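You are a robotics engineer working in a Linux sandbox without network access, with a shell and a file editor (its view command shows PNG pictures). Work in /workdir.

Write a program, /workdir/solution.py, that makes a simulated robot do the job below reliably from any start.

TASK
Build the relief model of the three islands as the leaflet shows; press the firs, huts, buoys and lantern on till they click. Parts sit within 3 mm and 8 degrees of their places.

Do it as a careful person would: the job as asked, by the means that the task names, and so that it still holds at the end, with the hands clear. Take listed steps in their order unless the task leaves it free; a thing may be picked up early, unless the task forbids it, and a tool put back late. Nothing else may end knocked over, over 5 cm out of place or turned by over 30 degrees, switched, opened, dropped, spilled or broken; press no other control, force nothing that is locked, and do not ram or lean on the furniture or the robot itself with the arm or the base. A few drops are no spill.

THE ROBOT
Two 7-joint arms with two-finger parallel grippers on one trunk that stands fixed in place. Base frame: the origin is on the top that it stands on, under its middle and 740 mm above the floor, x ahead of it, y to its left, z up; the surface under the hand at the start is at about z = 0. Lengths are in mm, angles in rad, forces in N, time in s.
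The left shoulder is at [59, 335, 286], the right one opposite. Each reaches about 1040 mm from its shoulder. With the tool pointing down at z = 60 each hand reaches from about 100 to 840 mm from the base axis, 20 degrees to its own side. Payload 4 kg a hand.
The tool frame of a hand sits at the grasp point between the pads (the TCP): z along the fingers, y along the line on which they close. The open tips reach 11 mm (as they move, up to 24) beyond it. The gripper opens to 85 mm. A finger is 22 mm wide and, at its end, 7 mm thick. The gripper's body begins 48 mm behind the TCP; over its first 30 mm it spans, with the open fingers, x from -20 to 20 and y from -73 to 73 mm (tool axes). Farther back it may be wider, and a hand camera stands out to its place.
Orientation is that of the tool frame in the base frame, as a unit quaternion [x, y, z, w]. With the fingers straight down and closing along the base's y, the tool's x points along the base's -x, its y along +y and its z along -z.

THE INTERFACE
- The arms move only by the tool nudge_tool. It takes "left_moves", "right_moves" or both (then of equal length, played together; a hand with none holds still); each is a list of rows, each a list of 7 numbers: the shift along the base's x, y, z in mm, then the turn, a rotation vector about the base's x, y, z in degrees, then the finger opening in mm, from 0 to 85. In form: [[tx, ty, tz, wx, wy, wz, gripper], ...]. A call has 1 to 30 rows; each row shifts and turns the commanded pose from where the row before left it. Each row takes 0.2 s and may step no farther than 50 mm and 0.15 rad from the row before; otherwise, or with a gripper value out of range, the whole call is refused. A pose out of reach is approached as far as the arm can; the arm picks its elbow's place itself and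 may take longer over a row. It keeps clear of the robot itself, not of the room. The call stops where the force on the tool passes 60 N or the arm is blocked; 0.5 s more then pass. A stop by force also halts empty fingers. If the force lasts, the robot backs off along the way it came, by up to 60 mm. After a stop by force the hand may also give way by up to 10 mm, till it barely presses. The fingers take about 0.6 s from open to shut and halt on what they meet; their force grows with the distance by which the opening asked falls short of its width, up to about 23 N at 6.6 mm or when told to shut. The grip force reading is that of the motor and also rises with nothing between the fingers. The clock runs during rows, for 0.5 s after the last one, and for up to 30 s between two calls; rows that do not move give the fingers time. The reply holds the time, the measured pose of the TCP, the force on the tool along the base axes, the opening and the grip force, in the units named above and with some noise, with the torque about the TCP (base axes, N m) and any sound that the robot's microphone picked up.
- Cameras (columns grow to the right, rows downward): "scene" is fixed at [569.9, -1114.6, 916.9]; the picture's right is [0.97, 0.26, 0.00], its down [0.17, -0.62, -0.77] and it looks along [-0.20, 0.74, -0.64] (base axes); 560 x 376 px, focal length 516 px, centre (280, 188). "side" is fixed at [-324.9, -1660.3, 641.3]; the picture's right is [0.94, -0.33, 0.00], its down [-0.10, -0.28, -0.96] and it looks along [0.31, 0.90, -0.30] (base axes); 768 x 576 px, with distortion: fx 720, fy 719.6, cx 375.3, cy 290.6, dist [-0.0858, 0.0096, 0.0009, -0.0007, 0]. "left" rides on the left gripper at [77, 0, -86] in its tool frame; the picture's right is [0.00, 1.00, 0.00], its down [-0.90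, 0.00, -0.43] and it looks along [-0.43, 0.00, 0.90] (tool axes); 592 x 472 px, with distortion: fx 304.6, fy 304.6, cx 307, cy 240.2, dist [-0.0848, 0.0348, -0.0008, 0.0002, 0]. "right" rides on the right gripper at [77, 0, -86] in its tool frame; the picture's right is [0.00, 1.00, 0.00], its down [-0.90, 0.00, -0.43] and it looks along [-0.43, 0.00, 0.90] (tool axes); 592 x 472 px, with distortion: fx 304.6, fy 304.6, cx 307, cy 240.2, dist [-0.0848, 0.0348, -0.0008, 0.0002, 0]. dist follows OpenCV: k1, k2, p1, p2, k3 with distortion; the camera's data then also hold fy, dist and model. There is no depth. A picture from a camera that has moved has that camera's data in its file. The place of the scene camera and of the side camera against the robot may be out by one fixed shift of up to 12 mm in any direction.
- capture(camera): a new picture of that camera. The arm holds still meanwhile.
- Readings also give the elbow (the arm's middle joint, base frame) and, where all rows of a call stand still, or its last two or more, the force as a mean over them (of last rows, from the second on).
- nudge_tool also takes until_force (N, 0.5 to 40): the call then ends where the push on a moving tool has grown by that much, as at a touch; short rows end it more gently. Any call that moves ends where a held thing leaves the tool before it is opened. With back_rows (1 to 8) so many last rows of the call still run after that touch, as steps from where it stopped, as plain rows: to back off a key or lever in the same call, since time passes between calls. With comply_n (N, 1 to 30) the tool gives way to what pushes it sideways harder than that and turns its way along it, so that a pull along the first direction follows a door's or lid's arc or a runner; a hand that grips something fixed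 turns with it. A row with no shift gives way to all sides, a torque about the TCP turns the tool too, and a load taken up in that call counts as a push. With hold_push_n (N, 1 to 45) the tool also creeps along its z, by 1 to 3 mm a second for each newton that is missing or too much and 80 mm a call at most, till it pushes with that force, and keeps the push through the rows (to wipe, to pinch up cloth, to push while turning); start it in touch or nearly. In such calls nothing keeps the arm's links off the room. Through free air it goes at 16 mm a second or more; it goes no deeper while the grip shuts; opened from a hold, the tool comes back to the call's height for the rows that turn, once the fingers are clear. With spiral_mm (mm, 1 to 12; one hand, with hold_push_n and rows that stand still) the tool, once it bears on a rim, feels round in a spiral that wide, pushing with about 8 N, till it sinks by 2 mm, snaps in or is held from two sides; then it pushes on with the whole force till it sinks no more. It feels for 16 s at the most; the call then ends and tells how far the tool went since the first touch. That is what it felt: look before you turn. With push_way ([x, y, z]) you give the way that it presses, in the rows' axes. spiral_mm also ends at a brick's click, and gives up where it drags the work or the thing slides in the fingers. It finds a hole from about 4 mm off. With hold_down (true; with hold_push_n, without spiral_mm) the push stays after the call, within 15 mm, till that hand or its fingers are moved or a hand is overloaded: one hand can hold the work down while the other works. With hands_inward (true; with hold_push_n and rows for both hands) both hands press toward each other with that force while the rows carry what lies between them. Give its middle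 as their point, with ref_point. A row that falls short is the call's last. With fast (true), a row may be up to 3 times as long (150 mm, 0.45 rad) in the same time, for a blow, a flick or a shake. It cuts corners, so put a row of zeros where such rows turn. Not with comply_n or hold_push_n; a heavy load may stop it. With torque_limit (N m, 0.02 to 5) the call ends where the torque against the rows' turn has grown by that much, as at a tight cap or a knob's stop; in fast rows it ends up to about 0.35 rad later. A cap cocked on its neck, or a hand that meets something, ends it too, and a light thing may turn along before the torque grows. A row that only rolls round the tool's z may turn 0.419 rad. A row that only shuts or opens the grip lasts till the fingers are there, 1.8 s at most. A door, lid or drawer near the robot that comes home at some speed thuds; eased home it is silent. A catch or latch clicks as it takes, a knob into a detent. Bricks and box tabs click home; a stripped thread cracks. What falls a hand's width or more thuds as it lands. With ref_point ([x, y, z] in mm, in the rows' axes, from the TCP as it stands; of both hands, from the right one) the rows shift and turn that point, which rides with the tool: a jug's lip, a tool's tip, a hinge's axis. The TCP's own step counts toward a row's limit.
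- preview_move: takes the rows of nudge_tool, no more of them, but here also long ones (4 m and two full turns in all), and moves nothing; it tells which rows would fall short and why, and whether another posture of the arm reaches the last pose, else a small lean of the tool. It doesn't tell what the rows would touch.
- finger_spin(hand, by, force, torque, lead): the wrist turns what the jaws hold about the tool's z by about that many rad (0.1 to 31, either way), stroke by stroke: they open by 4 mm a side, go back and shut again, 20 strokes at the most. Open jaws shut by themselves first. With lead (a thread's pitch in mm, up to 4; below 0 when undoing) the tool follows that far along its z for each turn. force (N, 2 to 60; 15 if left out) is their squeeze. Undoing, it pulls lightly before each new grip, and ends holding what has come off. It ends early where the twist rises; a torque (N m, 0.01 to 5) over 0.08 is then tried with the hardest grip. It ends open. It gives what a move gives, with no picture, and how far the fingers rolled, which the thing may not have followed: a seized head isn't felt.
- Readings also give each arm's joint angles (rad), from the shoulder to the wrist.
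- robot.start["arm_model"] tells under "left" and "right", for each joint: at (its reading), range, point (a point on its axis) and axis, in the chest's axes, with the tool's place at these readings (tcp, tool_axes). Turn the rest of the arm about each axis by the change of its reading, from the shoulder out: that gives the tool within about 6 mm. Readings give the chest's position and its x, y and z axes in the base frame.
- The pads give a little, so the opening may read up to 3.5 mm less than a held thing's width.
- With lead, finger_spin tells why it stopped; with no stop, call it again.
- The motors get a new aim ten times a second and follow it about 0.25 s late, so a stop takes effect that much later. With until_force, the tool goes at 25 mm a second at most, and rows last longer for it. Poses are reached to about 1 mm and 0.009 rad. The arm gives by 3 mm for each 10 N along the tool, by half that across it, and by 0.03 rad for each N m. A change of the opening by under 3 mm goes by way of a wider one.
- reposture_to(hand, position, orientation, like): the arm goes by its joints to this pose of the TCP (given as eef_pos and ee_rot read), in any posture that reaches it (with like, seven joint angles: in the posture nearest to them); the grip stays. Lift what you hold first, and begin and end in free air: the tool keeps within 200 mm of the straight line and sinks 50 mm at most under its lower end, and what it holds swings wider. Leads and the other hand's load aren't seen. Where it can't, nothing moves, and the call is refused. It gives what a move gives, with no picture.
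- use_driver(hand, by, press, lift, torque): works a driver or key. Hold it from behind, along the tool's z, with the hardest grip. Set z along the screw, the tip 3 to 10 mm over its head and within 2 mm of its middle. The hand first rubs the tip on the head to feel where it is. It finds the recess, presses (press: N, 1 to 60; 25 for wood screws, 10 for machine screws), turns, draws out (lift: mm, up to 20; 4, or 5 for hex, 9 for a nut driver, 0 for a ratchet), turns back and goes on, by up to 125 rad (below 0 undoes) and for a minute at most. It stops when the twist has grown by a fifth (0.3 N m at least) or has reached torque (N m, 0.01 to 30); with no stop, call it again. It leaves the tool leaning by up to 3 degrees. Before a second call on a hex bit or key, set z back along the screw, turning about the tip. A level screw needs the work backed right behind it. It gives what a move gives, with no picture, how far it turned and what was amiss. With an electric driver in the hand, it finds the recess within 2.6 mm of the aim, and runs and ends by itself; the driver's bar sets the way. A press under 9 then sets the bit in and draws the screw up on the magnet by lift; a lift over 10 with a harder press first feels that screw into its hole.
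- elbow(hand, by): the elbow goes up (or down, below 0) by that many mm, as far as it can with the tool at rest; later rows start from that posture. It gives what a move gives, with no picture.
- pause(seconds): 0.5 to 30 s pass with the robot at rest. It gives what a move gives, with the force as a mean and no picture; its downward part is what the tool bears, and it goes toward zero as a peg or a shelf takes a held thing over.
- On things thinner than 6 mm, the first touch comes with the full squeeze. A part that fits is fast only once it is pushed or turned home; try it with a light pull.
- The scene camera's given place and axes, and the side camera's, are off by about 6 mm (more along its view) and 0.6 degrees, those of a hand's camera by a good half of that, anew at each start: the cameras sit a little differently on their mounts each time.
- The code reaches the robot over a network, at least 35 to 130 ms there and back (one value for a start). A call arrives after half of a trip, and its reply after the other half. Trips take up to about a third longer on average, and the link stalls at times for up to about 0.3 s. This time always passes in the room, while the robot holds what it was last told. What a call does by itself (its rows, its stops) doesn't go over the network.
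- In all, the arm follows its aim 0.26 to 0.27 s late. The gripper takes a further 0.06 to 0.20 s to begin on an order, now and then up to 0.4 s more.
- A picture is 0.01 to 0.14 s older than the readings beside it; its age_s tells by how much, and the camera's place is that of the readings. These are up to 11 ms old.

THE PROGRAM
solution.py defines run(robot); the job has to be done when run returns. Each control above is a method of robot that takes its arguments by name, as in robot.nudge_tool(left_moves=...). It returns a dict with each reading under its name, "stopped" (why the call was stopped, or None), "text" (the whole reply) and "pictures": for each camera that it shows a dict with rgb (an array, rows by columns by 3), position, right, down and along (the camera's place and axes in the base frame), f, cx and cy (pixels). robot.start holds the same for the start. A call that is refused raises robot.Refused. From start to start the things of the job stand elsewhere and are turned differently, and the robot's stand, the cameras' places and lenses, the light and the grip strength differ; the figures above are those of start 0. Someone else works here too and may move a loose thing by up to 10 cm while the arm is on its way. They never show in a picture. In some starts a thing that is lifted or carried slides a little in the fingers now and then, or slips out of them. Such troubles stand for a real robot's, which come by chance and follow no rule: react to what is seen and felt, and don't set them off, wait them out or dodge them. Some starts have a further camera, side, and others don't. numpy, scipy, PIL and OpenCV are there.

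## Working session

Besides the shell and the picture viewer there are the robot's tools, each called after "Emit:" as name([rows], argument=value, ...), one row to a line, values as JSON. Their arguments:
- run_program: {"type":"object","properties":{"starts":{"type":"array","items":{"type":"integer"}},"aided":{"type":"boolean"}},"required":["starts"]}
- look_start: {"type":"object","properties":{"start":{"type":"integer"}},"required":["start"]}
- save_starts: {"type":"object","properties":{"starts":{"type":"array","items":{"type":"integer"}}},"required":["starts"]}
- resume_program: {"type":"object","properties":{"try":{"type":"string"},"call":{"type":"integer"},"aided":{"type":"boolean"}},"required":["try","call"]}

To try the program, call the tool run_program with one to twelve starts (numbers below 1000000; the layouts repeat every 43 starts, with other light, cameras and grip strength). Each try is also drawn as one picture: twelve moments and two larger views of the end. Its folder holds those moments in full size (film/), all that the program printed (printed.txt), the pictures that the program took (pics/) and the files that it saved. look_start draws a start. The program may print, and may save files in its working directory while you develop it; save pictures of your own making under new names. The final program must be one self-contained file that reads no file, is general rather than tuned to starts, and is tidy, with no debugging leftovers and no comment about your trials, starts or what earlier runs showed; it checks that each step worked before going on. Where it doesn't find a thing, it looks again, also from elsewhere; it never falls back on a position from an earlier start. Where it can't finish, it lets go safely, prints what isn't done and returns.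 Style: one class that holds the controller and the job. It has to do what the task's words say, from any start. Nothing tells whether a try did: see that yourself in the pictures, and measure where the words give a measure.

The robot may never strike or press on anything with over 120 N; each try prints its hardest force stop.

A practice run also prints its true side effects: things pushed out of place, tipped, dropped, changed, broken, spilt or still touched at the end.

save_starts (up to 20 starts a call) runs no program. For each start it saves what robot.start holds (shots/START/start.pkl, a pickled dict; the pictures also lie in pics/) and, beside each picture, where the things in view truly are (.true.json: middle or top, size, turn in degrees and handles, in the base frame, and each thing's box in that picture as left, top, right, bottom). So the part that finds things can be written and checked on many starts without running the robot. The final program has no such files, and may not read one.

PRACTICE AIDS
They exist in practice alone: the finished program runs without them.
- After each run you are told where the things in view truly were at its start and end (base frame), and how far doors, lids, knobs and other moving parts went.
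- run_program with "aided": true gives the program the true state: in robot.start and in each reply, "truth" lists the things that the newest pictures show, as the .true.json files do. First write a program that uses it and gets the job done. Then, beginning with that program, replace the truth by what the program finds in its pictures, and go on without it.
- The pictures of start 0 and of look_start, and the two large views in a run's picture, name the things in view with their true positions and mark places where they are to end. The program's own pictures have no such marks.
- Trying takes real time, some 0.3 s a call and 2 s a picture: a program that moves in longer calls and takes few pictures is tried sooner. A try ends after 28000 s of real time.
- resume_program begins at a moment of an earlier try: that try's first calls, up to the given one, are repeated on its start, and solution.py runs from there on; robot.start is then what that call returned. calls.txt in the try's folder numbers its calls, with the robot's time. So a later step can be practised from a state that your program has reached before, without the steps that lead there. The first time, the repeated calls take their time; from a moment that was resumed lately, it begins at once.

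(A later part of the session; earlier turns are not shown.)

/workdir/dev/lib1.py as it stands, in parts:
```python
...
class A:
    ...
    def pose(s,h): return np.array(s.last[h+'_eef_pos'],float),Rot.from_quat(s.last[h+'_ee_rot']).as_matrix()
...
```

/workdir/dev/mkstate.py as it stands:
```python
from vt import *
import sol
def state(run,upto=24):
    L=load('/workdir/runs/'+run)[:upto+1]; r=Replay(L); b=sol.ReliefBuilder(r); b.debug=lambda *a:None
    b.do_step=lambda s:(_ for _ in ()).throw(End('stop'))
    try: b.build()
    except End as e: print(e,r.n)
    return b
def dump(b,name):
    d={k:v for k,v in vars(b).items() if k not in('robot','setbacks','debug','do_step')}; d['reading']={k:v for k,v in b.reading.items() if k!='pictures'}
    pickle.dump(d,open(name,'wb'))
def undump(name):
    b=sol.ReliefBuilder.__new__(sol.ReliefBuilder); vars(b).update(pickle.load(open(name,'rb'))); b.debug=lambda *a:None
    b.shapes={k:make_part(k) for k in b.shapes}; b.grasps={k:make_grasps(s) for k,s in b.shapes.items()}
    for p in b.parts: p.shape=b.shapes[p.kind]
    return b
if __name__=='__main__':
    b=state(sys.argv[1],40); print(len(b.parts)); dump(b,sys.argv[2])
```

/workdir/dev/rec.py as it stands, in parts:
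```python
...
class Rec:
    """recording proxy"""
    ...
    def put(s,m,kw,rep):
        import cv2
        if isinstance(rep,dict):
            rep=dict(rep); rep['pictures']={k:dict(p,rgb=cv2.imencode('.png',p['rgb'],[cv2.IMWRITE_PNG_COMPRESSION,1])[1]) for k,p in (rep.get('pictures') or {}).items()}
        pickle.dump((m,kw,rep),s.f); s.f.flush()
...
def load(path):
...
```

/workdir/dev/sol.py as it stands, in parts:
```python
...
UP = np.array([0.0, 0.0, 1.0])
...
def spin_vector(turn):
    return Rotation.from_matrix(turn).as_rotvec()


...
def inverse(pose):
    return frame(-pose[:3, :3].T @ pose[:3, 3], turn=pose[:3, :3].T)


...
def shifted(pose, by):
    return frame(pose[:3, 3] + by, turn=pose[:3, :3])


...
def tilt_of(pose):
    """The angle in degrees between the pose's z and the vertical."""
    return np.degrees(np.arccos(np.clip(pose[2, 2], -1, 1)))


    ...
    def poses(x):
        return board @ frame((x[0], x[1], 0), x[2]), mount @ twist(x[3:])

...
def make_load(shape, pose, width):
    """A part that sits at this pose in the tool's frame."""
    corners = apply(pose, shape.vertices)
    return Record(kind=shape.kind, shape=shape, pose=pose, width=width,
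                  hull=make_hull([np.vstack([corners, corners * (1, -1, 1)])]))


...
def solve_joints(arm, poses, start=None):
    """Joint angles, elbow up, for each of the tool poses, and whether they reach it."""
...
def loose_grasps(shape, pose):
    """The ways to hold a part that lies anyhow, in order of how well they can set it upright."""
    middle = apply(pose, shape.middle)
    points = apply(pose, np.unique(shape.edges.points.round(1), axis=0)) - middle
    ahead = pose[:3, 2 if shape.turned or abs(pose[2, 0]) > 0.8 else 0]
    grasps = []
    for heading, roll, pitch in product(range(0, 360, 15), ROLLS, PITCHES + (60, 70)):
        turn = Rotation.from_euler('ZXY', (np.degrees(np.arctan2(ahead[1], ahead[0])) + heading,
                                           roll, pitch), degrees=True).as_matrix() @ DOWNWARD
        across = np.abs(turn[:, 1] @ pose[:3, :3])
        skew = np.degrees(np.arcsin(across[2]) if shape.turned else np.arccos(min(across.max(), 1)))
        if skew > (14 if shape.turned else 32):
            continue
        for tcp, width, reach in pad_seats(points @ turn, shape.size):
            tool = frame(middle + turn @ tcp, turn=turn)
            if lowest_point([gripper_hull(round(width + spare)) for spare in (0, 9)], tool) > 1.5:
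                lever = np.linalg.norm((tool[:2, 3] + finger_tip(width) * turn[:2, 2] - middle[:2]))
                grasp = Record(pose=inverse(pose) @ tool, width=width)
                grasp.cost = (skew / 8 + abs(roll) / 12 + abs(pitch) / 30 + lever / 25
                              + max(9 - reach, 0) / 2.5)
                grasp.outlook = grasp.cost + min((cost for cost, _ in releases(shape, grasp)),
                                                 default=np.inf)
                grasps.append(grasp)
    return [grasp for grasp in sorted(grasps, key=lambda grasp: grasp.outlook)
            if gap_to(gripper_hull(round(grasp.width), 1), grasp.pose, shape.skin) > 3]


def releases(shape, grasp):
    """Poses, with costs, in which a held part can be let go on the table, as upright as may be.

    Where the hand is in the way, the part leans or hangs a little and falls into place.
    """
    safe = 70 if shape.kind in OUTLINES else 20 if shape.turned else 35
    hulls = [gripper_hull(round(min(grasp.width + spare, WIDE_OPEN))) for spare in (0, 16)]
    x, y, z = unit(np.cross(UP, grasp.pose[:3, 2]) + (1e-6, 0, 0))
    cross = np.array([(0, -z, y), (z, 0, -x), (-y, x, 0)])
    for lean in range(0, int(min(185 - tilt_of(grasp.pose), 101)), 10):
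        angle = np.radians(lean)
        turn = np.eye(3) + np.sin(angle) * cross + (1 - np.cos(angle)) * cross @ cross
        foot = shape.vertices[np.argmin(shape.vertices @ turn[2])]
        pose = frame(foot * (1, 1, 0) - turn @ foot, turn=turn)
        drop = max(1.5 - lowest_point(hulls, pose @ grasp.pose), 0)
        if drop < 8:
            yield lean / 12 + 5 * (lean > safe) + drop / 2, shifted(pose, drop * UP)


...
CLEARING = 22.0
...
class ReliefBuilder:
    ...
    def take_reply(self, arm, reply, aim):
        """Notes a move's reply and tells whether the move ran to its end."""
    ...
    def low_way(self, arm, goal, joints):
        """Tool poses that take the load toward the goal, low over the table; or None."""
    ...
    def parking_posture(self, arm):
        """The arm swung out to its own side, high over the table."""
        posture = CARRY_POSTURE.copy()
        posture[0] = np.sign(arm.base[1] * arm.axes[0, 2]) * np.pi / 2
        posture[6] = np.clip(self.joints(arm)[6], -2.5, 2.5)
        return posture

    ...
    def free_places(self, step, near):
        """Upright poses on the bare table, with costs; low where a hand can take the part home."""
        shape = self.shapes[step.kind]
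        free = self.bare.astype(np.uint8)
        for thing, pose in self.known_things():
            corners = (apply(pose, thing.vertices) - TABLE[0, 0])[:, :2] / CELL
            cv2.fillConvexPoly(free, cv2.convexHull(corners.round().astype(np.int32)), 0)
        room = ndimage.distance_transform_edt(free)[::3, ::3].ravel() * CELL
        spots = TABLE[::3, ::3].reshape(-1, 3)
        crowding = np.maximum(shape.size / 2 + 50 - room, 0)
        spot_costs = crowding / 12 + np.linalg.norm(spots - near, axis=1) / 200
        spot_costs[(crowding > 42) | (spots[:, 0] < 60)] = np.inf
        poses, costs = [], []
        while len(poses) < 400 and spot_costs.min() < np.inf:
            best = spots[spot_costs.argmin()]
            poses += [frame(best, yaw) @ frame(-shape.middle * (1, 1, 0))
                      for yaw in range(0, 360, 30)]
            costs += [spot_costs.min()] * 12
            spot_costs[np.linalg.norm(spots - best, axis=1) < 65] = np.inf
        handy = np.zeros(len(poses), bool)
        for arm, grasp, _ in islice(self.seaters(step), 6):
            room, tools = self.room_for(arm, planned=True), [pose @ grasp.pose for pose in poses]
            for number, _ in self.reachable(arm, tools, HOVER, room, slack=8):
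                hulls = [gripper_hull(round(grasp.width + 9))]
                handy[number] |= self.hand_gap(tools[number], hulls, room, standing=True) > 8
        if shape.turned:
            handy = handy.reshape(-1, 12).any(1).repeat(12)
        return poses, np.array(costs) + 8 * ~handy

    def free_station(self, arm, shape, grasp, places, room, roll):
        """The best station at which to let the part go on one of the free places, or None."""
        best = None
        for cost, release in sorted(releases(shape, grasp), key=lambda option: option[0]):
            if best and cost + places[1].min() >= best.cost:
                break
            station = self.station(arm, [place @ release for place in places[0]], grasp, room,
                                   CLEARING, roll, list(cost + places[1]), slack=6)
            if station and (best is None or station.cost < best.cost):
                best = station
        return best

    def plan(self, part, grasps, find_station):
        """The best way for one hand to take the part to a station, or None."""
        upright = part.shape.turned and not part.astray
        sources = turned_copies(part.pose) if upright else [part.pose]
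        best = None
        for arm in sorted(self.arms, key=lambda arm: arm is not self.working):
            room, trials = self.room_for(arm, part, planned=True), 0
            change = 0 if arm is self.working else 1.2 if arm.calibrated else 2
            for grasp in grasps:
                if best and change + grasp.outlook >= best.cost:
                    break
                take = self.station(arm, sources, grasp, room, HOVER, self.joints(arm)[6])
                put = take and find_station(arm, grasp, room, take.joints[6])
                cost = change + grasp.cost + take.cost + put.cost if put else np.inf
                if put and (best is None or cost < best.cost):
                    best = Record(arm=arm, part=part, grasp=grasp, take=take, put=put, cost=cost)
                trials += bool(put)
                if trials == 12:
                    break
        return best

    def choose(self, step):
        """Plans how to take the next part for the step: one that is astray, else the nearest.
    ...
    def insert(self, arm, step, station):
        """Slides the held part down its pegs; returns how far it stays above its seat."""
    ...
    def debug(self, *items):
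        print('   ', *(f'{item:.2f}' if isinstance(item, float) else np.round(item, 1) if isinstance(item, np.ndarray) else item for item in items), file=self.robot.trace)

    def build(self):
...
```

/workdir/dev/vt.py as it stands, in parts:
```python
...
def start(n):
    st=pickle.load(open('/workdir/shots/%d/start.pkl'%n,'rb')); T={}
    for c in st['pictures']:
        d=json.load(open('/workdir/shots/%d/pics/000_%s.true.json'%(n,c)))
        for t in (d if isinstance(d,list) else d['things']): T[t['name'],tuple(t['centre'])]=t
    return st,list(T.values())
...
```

```bash
cd /workdir/src; python3 - <<'P'
s=open('f_plan.py').read()
s=s.replace("""        across = np.abs(turn[:, 1] @ pose[:3, :3])
        skew = np.degrees(np.arcsin(across[2]) if shape.turned else np.arccos(min(across.max(), 1)))
""","""        across = np.abs(turn[:, 1] @ pose[:3, :3]).clip(0, 1)
        skew = np.degrees(np.arcsin(across[2]) if shape.turned else np.arccos(across.max()))
""")
s=s.replace("""            yield lean / 12 + 5 * (lean > safe) + drop / 2, shifted(pose, drop * UP)
""","""            slope = max(120 - lean - tilt_of(grasp.pose), 0) / 20
            yield lean / 12 + 5 * (lean > safe) + drop / 2 + slope, shifted(pose, drop * UP)
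""")
open('f_plan.py','w').write(s)
s=open('g_builder.py').read()
s=s.replace("""        return poses, np.array(costs) + 8 * ~handy
""","""        costs = np.array(costs) + 8 * ~handy
        return [Record(pose=poses[k], cost=costs[k]) for k in np.argsort(costs, kind='stable')[:180]]
""")
s=s.replace("""            if best and cost + places[1].min() >= best.cost:
                break
            station = self.station(arm, [place @ release for place in places[0]], grasp, room,
                                   CLEARING, roll, list(cost + places[1]), slack=6)
""","""            if best and cost + places[0].cost >= best.cost:
                break
            station = self.station(arm, [place.pose @ release for place in places], grasp, room,
                                   CLEARING, roll, [cost + place.cost for place in places], slack=6)
""").replace("if trials == 12:","if trials == 8:")
open('g_builder.py','w').write(s)
P
cd ..; ./build.sh; cat > solution.py <<'P'
import sys,time,pickle,builtins,os,traceback
sys.path.insert(0,'/workdir/dev')
import numpy as np
import sol,devrun
def run(robot):
    devrun.run(robot,inject={0:1.0,1:1.0})
P
cat > dev/devrun.py <<'P'
import sys,time,pickle,builtins,os,traceback,json
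import numpy as np
import sol
from rec import Rec,load
class Faulty(sol.ReliefBuilder):
    rate=0; todo=None
    def put_on(s,arm,step):
        if not hasattr(step,'hit'):
            step.hit=1
            if s.rng.random()<s.rate: s.todo=s.rng.random()**.6
        try: super().put_on(arm,step)
        finally: s.todo=None
    def follow(s,arm,poses,**o):
        if s.todo is not None and arm.load and not o and len(poses)>4:
            k=int(s.todo*(len(poses)-2))+1; s.todo=None
            a=max(k-10,0)
            if a: super().follow(arm,poses[:a])
            way=[arm.aim,*poses[a:k+2]]
            rows=[np.r_[(b-c)[:3,3],np.degrees(sol.spin_vector(b[:3,:3]@c[:3,:3].T)),0 if i<len(way)-4 else min(arm.load.width+14,85)].tolist() for i,(c,b) in enumerate(zip(way,way[1:]))]
            ld,arm.load=arm.load,None
            s.take_reply(arm,s.robot.nudge_tool(**{arm.hand+'_moves':rows}),way[-1]); arm.load=ld
            s.debug('INJECT',arm.aim[:3,3])
            super().follow(arm,[arm.aim]*2)
        return super().follow(arm,poses,**o)
def number(start):
    for k,v in json.load(open('/workdir/dev/starts.json')).items():
        if np.abs(np.array(v)-start['left_eef_pos']).max()<.6: return int(k)
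def make(r,inject):
    n=number(r.start)
    b=Faulty(r); b.rate=inject.get(n,inject.get('all',0)); b.rng=np.random.default_rng(inject.get('seed',0)*100+(n or 0)); return b
def run(robot,inject={},resume=None):
    r=Rec(robot,load('/workdir/runs/'+resume[0]),resume[1]) if resume else Rec(robot)
    t=time.time(); c=time.process_time(); said=[]
    def both(*a,**k):
        builtins.print(*a,file=r.trace)
        if 'file' not in k: said.append(' '.join(map(str,a)))
    sol.print=both
    try: make(r,inject).build()
    except Exception:
        traceback.print_exc(file=r.trace); said.append(traceback.format_exc()[-300:])
    print(sum('Setback' in x for x in said),'setbacks;',said[-1],'real',round(time.time()-t),'cpu',round(time.process_time()-c))
P
cd dev; python3 - <<'P'
import pickle,json
json.dump({s:list(map(float,pickle.load(open('/workdir/shots/%d/start.pkl'%s,'rb'))['left_eef_pos'])) for s in range(46)},open('starts.json','w'))
P
cat > t2.py <<'P'
from mkstate import *
b=undump('st3.pkl')
for a in b.arms: a.calibrated=True
for step in b.steps[:3]+b.steps[9:12]+b.steps[17:18]:
    t=time.time(); p=b.choose(step); t1=time.time()-t; arm=p.arm
    keep=b.parts; b.parts=[q for q in b.parts if q is not p.part]
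    arm.aim=shifted(p.take.tool,12*UP); b.reading[arm.hand+'_joint angles']=solve_joints(arm,[arm.aim])[0][0]; b.reading[arm.hand+'_width']=p.grasp.width
    arm.load=make_load(p.part.shape,inverse(p.grasp.pose),p.grasp.width)
    t=time.time(); w=b.low_way(arm,p.put.above,p.put.joints)
    print(step.kind,p.direct,arm.hand,round(t1,1),round(time.time()-t,1),None if w is None else np.round(w[:,2,3]).astype(int)); arm.load=None; b.parts=keep
    b.reading[arm.hand+'_joint angles']=b.parking_posture(arm)
P
python3 t2.py
```

```text
long sand True right 0.3 7.8 [ 45  45  45  45  45  52  52  67  67  67  73  73  83  83 105 105 105 115 115 115]
oval sand True right 0.4 4.4 [ 56  56  56 107 107 107 107 107 106 106 106 103  94]
round sand True right 1.9 6.9 [ 49  57  57  58  58  58  58  58  58  73  74  77  77 109 109 109 109 109 109 109 109 109 141 141 151 151 151]
tower True right 0.2 4.8 [ 45  45  45  46  46  46  46  56  61  62  62  62  62  62  57  54  54  54  54  56  56  56  56  56  58  67  96 147 154 154 154]
lantern True right 0.5 5.2 [ 42  47  49  49  49  49  49  49  49  49  49  49  49  49  54  54  60  60  60  60  92 130 145 152 152 152]
fir True right 1.0 5.1 [54 56 59 59 59 59 59 54 49 49 52 57 57 57 57 57 52 52 52 49 57 57 86 90 97 97 97]
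red buoy True right 0.5 4.2 [ 45  45  45  45  67  79  79  79  79  79  70  65  65 108 144 148 148 148 148 148]
```

```bash
cd /workdir && ls && cat solution.py && wc -l src/* && cat build.sh && cat dev/devrun.py
```

```text
build.sh
dev
pics
runs
shots
solution.py
src
start0
view
import sys,time,pickle,builtins,os,traceback
sys.path.insert(0,'/workdir/dev')
import numpy as np
import sol,devrun
def run(robot):
    devrun.run(robot,inject={0:1.0,1:1.0})
    87 src/a_head.py
   228 src/b_kit.py
   239 src/c_vision.py
   223 src/d_find.py
   187 src/e_arm.py
   182 src/f_plan.py
   881 src/g_builder.py
    52 src/outlines.txt
  2079 total
#!/bin/bash
cd /workdir/src
python3 - <<'P'
import glob
s=''.join(open(f).read() for f in sorted(glob.glob('?_*.py')))
s=s.replace('#OUTLINES\n',open('outlines.txt').read())
open('/workdir/dev/sol.py','w').write(s)
P
import sys,time,pickle,builtins,os,traceback,json
import numpy as np
import sol
from rec import Rec,load
class Faulty(sol.ReliefBuilder):
    rate=0; todo=None
    def put_on(s,arm,step):
        if not hasattr(step,'hit'):
            step.hit=1
            if s.rng.random()<s.rate: s.todo=s.rng.random()**.6
        try: super().put_on(arm,step)
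        finally: s.todo=None
    def follow(s,arm,poses,**o):
        if s.todo is not None and arm.load and not o and len(poses)>4:
            k=int(s.todo*(len(poses)-2))+1; s.todo=None
            a=max(k-10,0)
            if a: super().follow(arm,poses[:a])
            way=[arm.aim,*poses[a:k+2]]
            rows=[np.r_[(b-c)[:3,3],np.degrees(sol.spin_vector(b[:3,:3]@c[:3,:3].T)),0 if i<len(way)-4 else min(arm.load.width+14,85)].tolist() for i,(c,b) in enumerate(zip(way,way[1:]))]
            ld,arm.load=arm.load,None
            s.take_reply(arm,s.robot.nudge_tool(**{arm.hand+'_moves':rows}),way[-1]); arm.load=ld
            s.debug('INJECT',arm.aim[:3,3])
            super().follow(arm,[arm.aim]*2)
        return super().follow(arm,poses,**o)
def number(start):
    for k,v in json.load(open('/workdir/dev/starts.json')).items():
        if np.abs(np.array(v)-start['left_eef_pos']).max()<.6: return int(k)
def make(r,inject):
    n=number(r.start)
    b=Faulty(r); b.rate=inject.get(n,inject.get('all',0)); b.rng=np.random.default_rng(inject.get('seed',0)*100+(n or 0)); return b
def run(robot,inject={},resume=None):
    r=Rec(robot,load('/workdir/runs/'+resume[0]),resume[1]) if resume else Rec(robot)
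    t=time.time(); c=time.process_time(); said=[]
    def both(*a,**k):
        builtins.print(*a,file=r.trace)
        if 'file' not in k: said.append(' '.join(map(str,a)))
    sol.print=both
    try: make(r,inject).build()
    except Exception:
        traceback.print_exc(file=r.trace); said.append(traceback.format_exc()[-300:])
    print(sum('Setback' in x for x in said),'setbacks;',said[-1],'real',round(time.time()-t),'cpu',round(time.process_time()-c))
```

```bash
cd /workdir && cat src/a_head.py src/b_kit.py src/c_vision.py
```

```text
"""Builds the relief model of the three islands, step by step as the leaflet shows.

Lengths are in mm and poses are 4 x 4 matrices. The functions at the top describe the kit, match
it to pictures and model the arms; the class ReliefBuilder controls the robot and does the job.
"""
from functools import lru_cache
from itertools import islice, product
from types import SimpleNamespace as Record

import cv2
import numpy as np
from scipy import ndimage
from scipy.spatial import ConvexHull, cKDTree
from scipy.spatial.transform import Rotation

UP = np.array([0.0, 0.0, 1.0])


# ---------------------------------------------------------------- poses

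def frame(at=(0, 0, 0), yaw=0.0, turn=None):
    """The pose at a point, turned by yaw degrees about z or by the matrix turn."""
    pose = np.eye(4)
    pose[:3, :3] = spin((0, 0, np.radians(yaw))) if turn is None else turn
    pose[:3, 3] = at
    return pose


def spin(vector):
    return Rotation.from_rotvec(vector).as_matrix()


def spin_vector(turn):
    return Rotation.from_matrix(turn).as_rotvec()


def apply(pose, points):
    return np.asarray(points, float) @ pose[:3, :3].T + pose[:3, 3]


def inverse(pose):
    return frame(-pose[:3, :3].T @ pose[:3, 3], turn=pose[:3, :3].T)


def twist(step):
    """The pose made of a shift (mm) and a rotation vector (degrees)."""
    return frame(step[:3], turn=spin(np.radians(step[3:])))


def shifted(pose, by):
    return frame(pose[:3, 3] + by, turn=pose[:3, :3])


def distance(pose, other):
    return np.linalg.norm(pose[:3, 3] - other[:3, 3])


def angle_between(pose, other):
    return np.degrees(np.linalg.norm(spin_vector(pose[:3, :3] @ other[:3, :3].T)))


def between(pose, goal, step=30.0):
    """Poses on the straight way to the goal, at most step and 6 degrees apart."""
    count = int(max(distance(goal, pose) / step, angle_between(goal, pose) / 6)) + 1
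    shift, turn = (goal - pose)[:3, 3], spin_vector(goal[:3, :3] @ pose[:3, :3].T)
    return [frame(pose[:3, 3] + share * shift, turn=spin(share * turn) @ pose[:3, :3])
            for share in np.arange(1, count + 1) / count]


def tilt_of(pose):
    """The angle in degrees between the pose's z and the vertical."""
    return np.degrees(np.arccos(np.clip(pose[2, 2], -1, 1)))


def heading_of(pose):
    return np.degrees(np.arctan2(pose[1, 0], pose[0, 0]))


def unit(vectors):
    return vectors / np.maximum(np.linalg.norm(vectors, axis=-1, keepdims=True), 1e-9)


def lattice(xs, ys, z):
    """Points at height z, in rows of equal y."""
    x, y = np.meshgrid(xs, ys)
    return np.stack([x, y, np.full(x.shape, float(z))], -1)


# ---------------------------------------------------------------- the kit

# Red, green and blue, in a picture that is balanced on the colour of the table.
COLOURS = {
    'any': (0, 0, 0), 'table': (200, 152, 95), 'sea': (112, 160, 170), 'shoal': (136, 175, 179),
    'surf': (175, 200, 193), 'beach': (230, 208, 165), 'rim': (25, 35, 38),
    'sand': (238, 213, 148), 'meadow': (162, 171, 66), 'forest': (80, 114, 55),
    'hilltop': (152, 103, 64), 'rock': (162, 144, 121), 'fir': (52, 72, 37), 'red': (160, 48, 28),
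    'yellow': (200, 155, 40), 'white': (225, 203, 170), 'wood': (215, 165, 108),
    'thatch': (180, 128, 53), 'slate': (80, 71, 61), 'orange': (205, 116, 48),
    'purple': (118, 80, 114),
}
INK = {name: number for number, name in enumerate(COLOURS)}
PALETTE = np.array(list(COLOURS.values()), np.float32)
WARM_SHADE = np.array([0.13, -0.03, -0.2], np.float32)

BOARD_SIZE = (280.0, 190.0)
BOARD_TOP = 18.0
LAYER_HEIGHT = 11.0
# Islands, buoys and boats on the board: x, y and heading of each; then x and height of its pegs.
SITES = {
    'long': ((-54.76, 44.23, 9.95), ((-18, 53), (18, 53), (64, 31))),
    'round': ((87.25, -13.29, 62.0), ((-12.5, 31), (12.5, 86))),
    'oval': ((-67.15, -50.02, -8.05), ((-20, 31), (20, 31))),
    'yellow buoy': ((117.95, -74.0, 0.0), ((0, 9),)),
    'red buoy': ((36.0, -17.9, 0.0), ((0, 9),)),
    'purple boat': ((101.03, 69.84, 172.0), ((-13, 11), (13, 11))),
    'orange boat': ((25.9, -66.21, 12.0), ((-13, 11), (13, 11))),
}
# The leaflet's order: the part, its site, its x on the site and the number of layers under it.
STEPS = (
    ('long sand', 'long', 0, 0), ('oval sand', 'oval', 0, 0), ('round sand', 'round', 0, 0),
    ('long meadow', 'long', 0, 1), ('oval meadow', 'oval', 0, 1), ('round meadow', 'round', 0, 1),
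    ('round rock', 'round', 0, 2), ('long forest', 'long', 0, 2), ('long hilltop', 'long', 0, 3),
    ('tower', 'round', 12.5, 3), ('lantern', 'round', 12.5, 7),
    ('fir', 'long', 64, 2), ('fir', 'long', 18, 4), ('fir', 'long', -18, 4),
    ('hut', 'oval', 20, 2), ('hut', 'oval', -20, 2),
    ('yellow buoy', 'yellow buoy', 0, 0), ('red buoy', 'red buoy', 0, 0),
    ('purple boat', 'purple boat', 0, 0), ('orange boat', 'orange boat', 0, 0),
)
CLICKING = ('lantern', 'fir', 'hut', 'yellow buoy', 'red buoy')
#OUTLINES
HULL = [(25.5, 0), (19.2, 4.7), (9, 8.9), (-9, 8.9), (-19.5, 7.2), (-19.5, -7.2), (-9, -8.9),
        (9, -8.9), (19.2, -4.7)]
# Turned parts: radius and height of each ring from the foot up, with the colour above that ring.
PROFILES = {
    'tower': ((13, 0, 'white'), (12, 11, 'red'), (11.2, 22, 'white'), (10.3, 33, 'red'),
              (9.5, 44.3, 'wood')),
    'lantern': ((9.3, 0, 'slate'), (9.4, 2, 'yellow'), (9.2, 12, 'slate'), (10.5, 12, 'slate'),
                (10.2, 13, 'slate'), (0.7, 20.8, 'slate')),
    'fir': ((10.5, 0, 'fir'), (10.4, 10.7, 'fir'), (8.2, 18, 'fir'), (8.6, 18, 'fir'),
            (5, 27, 'fir'), (5.4, 27, 'fir'), (0.4, 37.4, 'fir')),
    'hut': ((11.6, 0, 'white'), (11.6, 11.8, 'thatch'), (13, 11.8, 'thatch'), (13.2, 13, 'thatch'),
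            (0.9, 26.8, 'thatch')),
    'yellow buoy': ((8.3, 0, 'yellow'), (8.1, 11, 'yellow'), (2.9, 20, 'yellow'),
                    (2.9, 24, 'yellow')),
    'red buoy': ((8.3, 0, 'red'), (8.1, 11, 'red'), (2.9, 20, 'red'), (2.9, 24, 'red')),
}


def circle(radius, x=0.0, corners=20):
    angles = np.arange(corners) * 2 * np.pi / corners
    return np.c_[x + radius * np.cos(angles), radius * np.sin(angles)]


def rectangle(length, width, x=0.0):
    return np.array([(-1, -1), (1, -1), (1, 1), (-1, 1)]) * (length / 2, width / 2) + (x, 0)


def subdivided(outline, spacing):
    """The same closed outline with no side longer than spacing."""
    outline = np.asarray(outline, float)
    return np.vstack([np.linspace(a, b, int(np.linalg.norm(b - a) // spacing) + 1, endpoint=False)
                      for a, b in zip(outline, np.roll(outline, -1, 0))])


def widened(outline, by):
    outline = np.asarray(outline, float)
    sides = unit(np.roll(outline, -1, 0) - outline)
    along = unit(sides + np.roll(sides, 1, 0))
    return outline + by * np.c_[along[:, 1], -along[:, 0]] / (along * sides).sum(1)[:, None]


def ring(outline, z):
    return np.c_[outline, np.full(len(outline), float(z))]


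def loft(rings, colours):
    """The faces, as (corners, colour, colour around), of a solid made of stacked rings."""
    faces = [(rings[0][::-1], colours[0], None), (rings[-1], colours[-1], None)]
    for low, high, colour in zip(rings, rings[1:], colours):
        faces += [(np.array([low[j - 1], low[j], high[j], high[j - 1]]), colour, None)
                  for j in range(len(low))]
    return faces


def prism(outline, low, high, side, top):
    return loft([ring(outline, low), ring(outline, high)], [side, top])


def holes(xs, radius, z, around, downward=False):
    return [(ring(circle(radius, x, 12), z)[::-1 if downward else 1], 'any', around) for x in xs]


def make_shape(pieces, spacing=3.0):
    """Turns lists of faces, later lists drawn over earlier ones, into a shape that can be matched.

    Besides the faces it holds samples of their edges, each with the faces on its two sides.
    """
    faces = [face for piece in pieces for face in piece]
    corners = [face[0] for face in faces]
    normals = unit(np.array([np.cross(c, np.roll(c, -1, 0)).sum(0) for c in corners]))
    sides = {(tuple(a.round(2)), tuple(b.round(2))): number for number, c in enumerate(corners)
             for a, b in zip(c, np.roll(c, -1, 0))}
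    samples = []
    for (a, b), face in sides.items():
        other = sides.get((b, a), face)
        inner, outer = faces[face][1], faces[face][2] or faces[other][1]
        sharp = inner != outer or normals[face] @ normals[other] < 0.3
        crease = sharp and (len(corners[face]), face) >= (len(corners[other]), other)
        a, b = np.array(a), np.array(b)
        count = int(np.linalg.norm(b - a) // spacing) + 1
        samples += [(a + (b - a) * (k + 0.5) / count, unit(b - a), face, other, INK[inner],
                     INK[outer], crease) for k in range(count)]
    names = ('points', 'tangents', 'face', 'other', 'inner', 'outer', 'crease')
    vertices = np.vstack(corners)
    return Record(
        vertices=vertices, starts=np.cumsum([0] + [len(c) for c in corners]), normals=normals,
        centres=np.array([c.mean(0) for c in corners]), inks=[INK[face[1]] for face in faces],
        ranks=np.array([rank for rank, piece in enumerate(pieces) for _ in piece]),
        edges=Record(**dict(zip(names, map(np.array, zip(*samples))))),
        low=vertices.min(0), high=vertices.max(0), middle=(vertices.min(0) + vertices.max(0)) / 2)


def skin(outline, low, high, spacing=4.0):
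    """Points on the walls and the top of a prism, as an obstacle."""
    outline = np.asarray(outline, np.float32)
    inside = lattice(*(np.arange(a, b, spacing) for a, b in
                       zip(outline.min(0), outline.max(0))), high).reshape(-1, 3)
    inside = inside[[cv2.pointPolygonTest(outline, (x, y), False) > 0 for x, y, _ in inside]]
    heights = np.linspace(high, low, int((high - low) // (2 * spacing)) + 2)
    return np.vstack([ring(subdivided(outline, spacing), z) for z in heights] + [inside])


def dots_on(shape, count=240):
    """Points spread evenly over the shape's faces, with the normal and the colour at each."""
    fans = [(face, shape.centres[face], a, b) for face, ink in enumerate(shape.inks) if ink
            for corners in [shape.vertices[shape.starts[face]:shape.starts[face + 1]]]
            for a, b in zip(corners, np.roll(corners, -1, 0))]
    faces, centres, firsts, seconds = map(np.array, zip(*fans))
    areas = np.cumsum(np.linalg.norm(np.cross(firsts - centres, seconds - centres), axis=1))
    numbers = np.arange(count) + 0.5
    chosen = np.searchsorted(areas, numbers / count * areas[-1])
    out, across = np.sqrt(numbers * 0.618 % 1)[:, None], (numbers * 0.755 % 1)[:, None]
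    rim = across * firsts[chosen] + (1 - across) * seconds[chosen]
    return Record(points=out * rim + (1 - out) * centres[chosen],
                  normals=shape.normals[faces[chosen]], inks=np.array(shape.inks)[faces[chosen]])


def site_pose(site, x=0.0, z=0.0):
    """The pose on the board of a point of a site, z above the board's top."""
    across, along, heading = SITES[site][0]
    return frame((across, along, BOARD_TOP + z), heading) @ frame((x, 0, 0))


def make_step(kind, site, x, layers):
    """A step: its part's seat on the board, and the height above it where it meets a peg."""
    height = layers * LAYER_HEIGHT
    top = max(peg for at, peg in SITES[site][1] if kind not in PROFILES or at == x)
    return Record(kind=kind, site=site, seat=site_pose(site, x, height), entry=top - height,
                  clicks=kind in CLICKING, done=False, misses=0)


def make_part(kind):
    """The shape of a part, with its key colour, its outline and its skin."""
    if kind in PROFILES:
        profile = PROFILES[kind]
        rings = [ring(circle(radius), z) for radius, z, _ in profile]
        pieces = [loft(rings, [colour for _, _, colour in profile]),
                  holes([0], 3.5, 0, profile[0][2], downward=True)]
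        if kind == 'tower':
            pieces.append(holes([0], 3.7, profile[-1][1], 'wood'))
        key = {'tower': 'red', 'lantern': 'slate'}.get(kind, profile[-1][2])
        outline = circle(max(row[0] for row in profile))
        points = np.vstack(rings + [(low + high) / 2 for low, high in zip(rings, rings[1:])])
    elif kind in OUTLINES:
        site, key = kind.split()
        outline = np.array(OUTLINES[kind])
        xs = [x for x, _ in SITES[site][1] if x < outline[:, 0].max()]
        pieces = [prism(outline, 0, LAYER_HEIGHT, key, key),
                  holes(xs, 3.6, LAYER_HEIGHT, key) + holes(xs, 3.6, 0, key, downward=True)]
        points = skin(outline, 0, LAYER_HEIGHT)
    else:
        key, outline = kind.split()[0], np.array(HULL, float)
        cabin = rectangle(12.1, 10.7, -0.2)
        pieces = [prism(outline, 0, 12, key, key),
                  holes([-13, 13], 2.5, 12, key) + holes([-13, 13], 2.5, 0, key, downward=True),
                  prism(cabin, 12, 20, 'white', 'white')]
        points = np.vstack([skin(outline, 0, 12), skin(cabin, 12, 20)])
    shape = make_shape(pieces)
    shape.kind, shape.key, shape.turned = kind, key, kind in PROFILES
    shape.outline, shape.skin, shape.dots = outline, points, dots_on(shape)
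    shape.size = np.linalg.norm(shape.high - shape.low)
    return shape


def make_board():
    """The shapes of the printed board and of its pegs."""
    outline = subdivided(rectangle(*BOARD_SIZE), 30)
    pieces = [prism(outline, 0, BOARD_TOP, 'rim', 'sea'), [], []]
    pegs, points = [], []
    for site, (_, site_pegs) in SITES.items():
        place = site_pose(site)
        if site + ' sand' in OUTLINES:
            coast = OUTLINES[site + ' sand']
            pieces[1].append((apply(place, ring(widened(coast, 5.7), 0)), 'surf', 'shoal'))
            pieces[2].append((apply(place, ring(widened(coast, -0.6), 0)), 'beach', 'surf'))
        elif site in PROFILES:
            pieces[2].append((apply(place, ring(circle(8.6), 0)), site.split()[0], 'sea'))
        for x, height in site_pegs:
            around = apply(place, ring(circle(3.2, x, 6), 0))[:, :2]
            pegs.append(prism(around, BOARD_TOP, BOARD_TOP + height, 'wood', 'wood'))
            points.append(skin(around, BOARD_TOP, BOARD_TOP + height))
    board, pegs = make_shape(pieces, 5.0), make_shape(pegs, 100.0)
    board.skin, pegs.skin = skin(outline, 0, BOARD_TOP), np.vstack(points)
    return board, pegs


# ---------------------------------------------------------------- pictures

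def table_gain(rgb):
    """The gains that give the table its usual colour, or None where too little of it shows."""
    logs = np.log(np.asarray(rgb, float)[::4, ::4].reshape(-1, 3) + 1)
    hues = logs - logs[:, [1]]
    table = PALETTE[INK['table']]
    centre = np.log(table / table[1])
    for width in (2.0, 1.4, 1.0, 1.0):
        near = (np.abs(hues - centre) < np.array([0.05, 1, 0.09]) * width).all(1)
        near &= logs[:, 0] > 4.5
        if near.mean() < 0.03:
            return None
        centre = np.median(hues[near], 0)
    return table / np.exp(np.percentile(logs[near, 1], 70) + centre)


def make_view(picture, gain):
    """A picture with its colours balanced by the gains, and its camera."""
    image = (picture['rgb'] * gain).astype(np.float32)
    axes = np.array([picture['right'], picture['down'], picture['along']]).T
    return Record(image=image, hidden=np.zeros(image.shape[:2], np.uint8),
                  pose=frame(picture['position'], turn=Rotation.from_matrix(axes).as_matrix()),
                  focal=np.array([picture['f'], picture.get('fy', picture['f'])]),
                  centre=np.array([picture['cx'], picture['cy']]),
                  lens=np.array(picture.get('dist', np.zeros(5)), float))


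def distort(view, x, y):
    k1, k2, p1, p2, k3 = view.lens
    r = x * x + y * y
    gain = 1 + r * (k1 + r * (k2 + r * k3))
    return (x * gain + 2 * p1 * x * y + p2 * (r + 2 * x * x),
            y * gain + p1 * (r + 2 * y * y) + 2 * p2 * x * y)


def project(view, points, camera=None):
    """The pixels of points of the base frame."""
    camera = view.pose if camera is None else camera
    local = (points - camera[:3, 3]) @ camera[:3, :3]
    flat = local[..., :2] / np.maximum(local[..., 2:], 1e-3)
    flat = flat / np.maximum(np.linalg.norm(flat, axis=-1, keepdims=True) / 2, 1)
    return np.stack(distort(view, flat[..., 0], flat[..., 1]), -1) * view.focal + view.centre


def cast(view, pixels, z):
    """The points at height z that are seen at the pixels; NaN where there is none."""
    seen = (np.asarray(pixels, float) - view.centre) / view.focal
    flat = seen.copy()
    for _ in range(8):
        flat += seen - np.stack(distort(view, flat[..., 0], flat[..., 1]), -1)
    rays = np.insert(flat, 2, 1, axis=-1) @ view.pose[:3, :3].T
    drop = np.where(rays[..., 2:] < -0.05, rays[..., 2:], np.nan)
    return view.pose[:3, 3] + rays * (z - view.pose[2, 3]) / drop


def sample(image, pixels, how=cv2.INTER_LINEAR, beyond=0):
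    """The image's values at an array of pixels with rows and columns."""
    return cv2.remap(image, np.asarray(pixels, np.float32), None, how, borderValue=(beyond,) * 4)


def is_hidden(mask, pixels):
    return sample(mask, pixels[None], cv2.INTER_NEAREST, 1)[0] > 0


def mismatch(rgb, colour, darkest=0.15):
    """How far colours are from a colour in any shade, in units of their usual scatter.

    Shade may be neutral, or warm where the light comes off the table.
    """
    shade = (rgb * colour).sum(-1) / np.maximum((colour * colour).sum(-1), 1)
    expected = colour * np.clip(shade, darkest, 1.3)[..., None]
    warmer = expected * WARM_SHADE * np.clip(2.2 * (1 - shade), 0, 1)[..., None]
    along = ((rgb - expected) * warmer).sum(-1) / np.maximum((warmer * warmer).sum(-1), 1e-3)
    expected = expected + warmer * np.clip(along, 0, 1)[..., None]
    purity = 1 - colour.min(-1) / np.maximum(colour.max(-1), 1)
    scatter = 4 + np.linalg.norm(expected, axis=-1) * (0.02 + 0.05 * purity ** 2)
    return np.linalg.norm(rgb - expected, axis=-1) / scatter


def likeness(rgb, inks):
    return np.where(inks == INK['any'], 1, 1 / (1 + (mismatch(rgb, PALETTE[inks]) / 2) ** 4))


def facing(view, shape, pose):
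    eye = apply(inverse(pose), view.pose[:3, 3])
    return ((eye - shape.centres) * shape.normals).sum(1) > 0, eye


def paint(view, shape, pose, canvas):
    """Draws the shape with the numbers of its colours, plus one."""
    front, eye = facing(view, shape, pose)
    pixels = np.round(project(view, apply(pose, shape.vertices)) * 8).astype(np.int32)
    is_cap = np.diff(shape.starts) > 4
    order = np.lexsort((-np.linalg.norm(shape.centres - eye, axis=1), is_cap, shape.ranks))
    for face in order[front[order]]:
        cv2.fillPoly(canvas, [pixels[shape.starts[face]:shape.starts[face + 1]]],
                     shape.inks[face] + 1, shift=3)
    return canvas


def painted(view, things):
    """A picture of the (shape, pose) pairs, each drawn over the ones before it."""
    canvas = np.zeros_like(view.hidden)
    for shape, pose in things:
        paint(view, shape, pose, canvas)
    return canvas


def covered(view, things):
    """The same view, in which the (shape, pose) pairs count as hidden."""
    hidden = view.hidden | cv2.dilate(painted(view, things), np.ones((7, 7), np.uint8))
    return Record(**{**vars(view), 'hidden': hidden})


def visible_edges(view, shape, pose, creases):
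    """The edge samples that the camera should see, with their pixels and outward normals."""
    edges = shape.edges
    front, _ = facing(view, shape, pose)
    rim = front[edges.face] & ~front[edges.other]
    crease = front[edges.face] & front[edges.other] & edges.crease
    chosen = np.flatnonzero(rim | (crease & (creases | (edges.inner != edges.outer))))
    points = edges.points[chosen]
    pixels = project(view, apply(pose, points))
    along = unit(project(view, apply(pose, points + 0.1 * edges.tangents[chosen])) - pixels)
    normals = np.c_[-along[:, 1], along[:, 0]]
    drawn, hidden = painted(view, [(shape, pose)]), view.hidden
    within, without = (sample(drawn, (pixels + side * normals)[None], cv2.INTER_NEAREST)[0]
                       for side in (-1.3, 1.8))
    inner = edges.inner[chosen]
    outer = np.where(rim[chosen], np.maximum(without.astype(int) - 1, 0), edges.outer[chosen])
    printed = (edges.face == edges.other)[chosen]
    keep = (within == inner + 1) & np.where(rim[chosen], outer != inner,
                                            printed | (without == outer + 1))
    count = (keep | is_hidden(np.zeros_like(hidden), pixels)).sum()
    keep &= ~is_hidden(hidden, pixels - 2 * normals) & ~is_hidden(hidden, pixels + 2 * normals)
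    return Record(view=view, points=points[keep], pixels=pixels[keep], normals=normals[keep],
                  inner=inner[keep], outer=outer[keep], drawn=drawn,
                  share=keep.sum() / max(count, 1))


def trace_edges(edges, reach):
    """Looks along each edge's normal for the step in colour; adds where it is and how clear."""
    steps = np.arange(-reach - 2.5, reach + 2.6, 0.5)
    rgb = sample(edges.view.image, edges.pixels[:, None] + edges.normals[:, None] * steps[:, None],
                 cv2.INTER_CUBIC)
    change = np.linalg.norm(rgb[:, 4:] - rgb[:, :-4], axis=2)[:, 2:-2]
    light = np.linalg.norm(rgb, axis=2)
    contrast = change / (np.maximum(light[:, 6:-2], light[:, 2:-6]) + 40)
    inner, outer = edges.inner[:, None], edges.outer[:, None]
    own = likeness(rgb, inner)
    beyond = np.where(outer == INK['any'], 1 - 0.5 * own[:, 8:], likeness(rgb[:, 8:], outer))
    clear = contrast ** 2 / (contrast ** 2 + 0.01) * (0.15 + 0.85 * own[:, :-8] * beyond)
    peak = (change[:, 1:-1] >= change[:, :-2]) & (change[:, 1:-1] >= change[:, 2:])
    clear = clear[:, 1:-1] * peak
    best = np.argmax(clear * np.exp(-0.5 * (steps[5:-5] / reach) ** 2), axis=1)
    rows = np.arange(len(best))
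    before, at, after = (change[rows, best + k] for k in range(3))
    fine = 0.25 * (after - before) / np.maximum(2 * at - before - after, 1e-3)
    offsets = steps[5:-5][best] + np.clip(fine, -0.25, 0.25)
    edges.found = edges.pixels + edges.normals * offsets[:, None]
    edges.weights = np.minimum(clear[rows, best] / 0.25, 1)
    return edges


def edge_errors(edges, pose, camera=None):
    seen = project(edges.view, apply(pose, edges.points), camera)
    return ((seen - edges.found) * edges.normals).sum(1)


def settle(errors, weights, start, spread, scale):
    """One robust Gauss-Newton step on errors(x) in pixels, with x expected within spread of 0."""
    base = errors(start)
    slope = np.array([errors(start + 0.01 * axis) - base for axis in np.eye(len(start))]).T / 0.01
    step = np.zeros(len(start))
    for width in (3 * scale, 2 * scale, scale, scale):
        trust = weights / (1 + ((base + slope @ step) / width) ** 2) ** 2 / max(scale, 0.7) ** 2
        step = -np.linalg.solve(slope.T * trust @ slope + np.diag(1 / spread ** 2),
                                slope.T * trust @ base + start / spread ** 2)
    return start + step


def fill_of(edges):
    """How well the picture has the colours that the shape should show between its edges."""
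    drawn, view = edges.drawn, edges.view
    core = (cv2.erode(drawn, None) == cv2.dilate(drawn, None)) & (drawn > 1) & (view.hidden == 0)
    every = 1 + core.sum() // 3000
    return likeness(view.image[core][::every], drawn[core][::every] - 1).mean() if core.any() else 0


def fit(views, shape, pose, spread, reaches=(6, 4, 2.5, 2), axes=np.eye(3)):
    """Moves the shape from the pose onto its edges in the views and rates the match.

    spread gives the expected errors of the pose along and about the axes, in mm and degrees.
    """
    def posed(x):
        return pivot @ twist(x) @ inverse(pivot) @ pose

    def errors(x):
        moved = posed(x)
        return np.concatenate([edge_errors(edges, moved) for edges in seen])

    pivot = frame(apply(pose, shape.middle), turn=axes)
    step, spread = np.zeros(6), np.array(spread, float)
    for reach in reaches:
        seen = [visible_edges(view, shape, posed(step), reach < 3) for view in views]
        seen = [trace_edges(edges, reach) for edges in seen if len(edges.points) >= 8]
        if not seen:
            return Record(shape=shape, pose=pose, middle=pivot[:3, 3], score=0.0, share=0.0)
        weights = np.concatenate([edges.weights for edges in seen])
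        step = settle(errors, weights, step, spread, reach / 3)
    close = (weights / (1 + (errors(step) / 0.9) ** 4)).mean()
    return Record(shape=shape, pose=posed(step), middle=apply(posed(step), shape.middle),
                  score=close * np.mean([fill_of(edges) for edges in seen]), edges=seen[0],
                  share=sum(edges.share for edges in seen) / len(views))


def best_of(matches):
    return max(matches, key=lambda match: match.score)


def solve_mount(sightings, board, mount):
    """Fits the board's pose and the camera's pose on the tool to the board's edges in some views.

    Returns both poses and the median error, in pixels, of the worst view.
    """
    def poses(x):
        return board @ frame((x[0], x[1], 0), x[2]), mount @ twist(x[3:])

    def errors(x):
        pose, camera = poses(x)
        return [edge_errors(edges, pose, edges.view.tool @ camera) for edges in sightings]

    weights = np.concatenate([edges.weights for edges in sightings])
    x, spread = np.zeros(9), np.array([20, 20, 5, 3, 3, 3, 0.5, 0.5, 0.5])
    for scale in (10, 4, 1.5, 0.7, 0.7):
        x = settle(lambda x: np.concatenate(errors(x)), weights, x, spread, scale)
    return (*poses(x), max(np.median(np.abs(error)) for error in errors(x)))
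```

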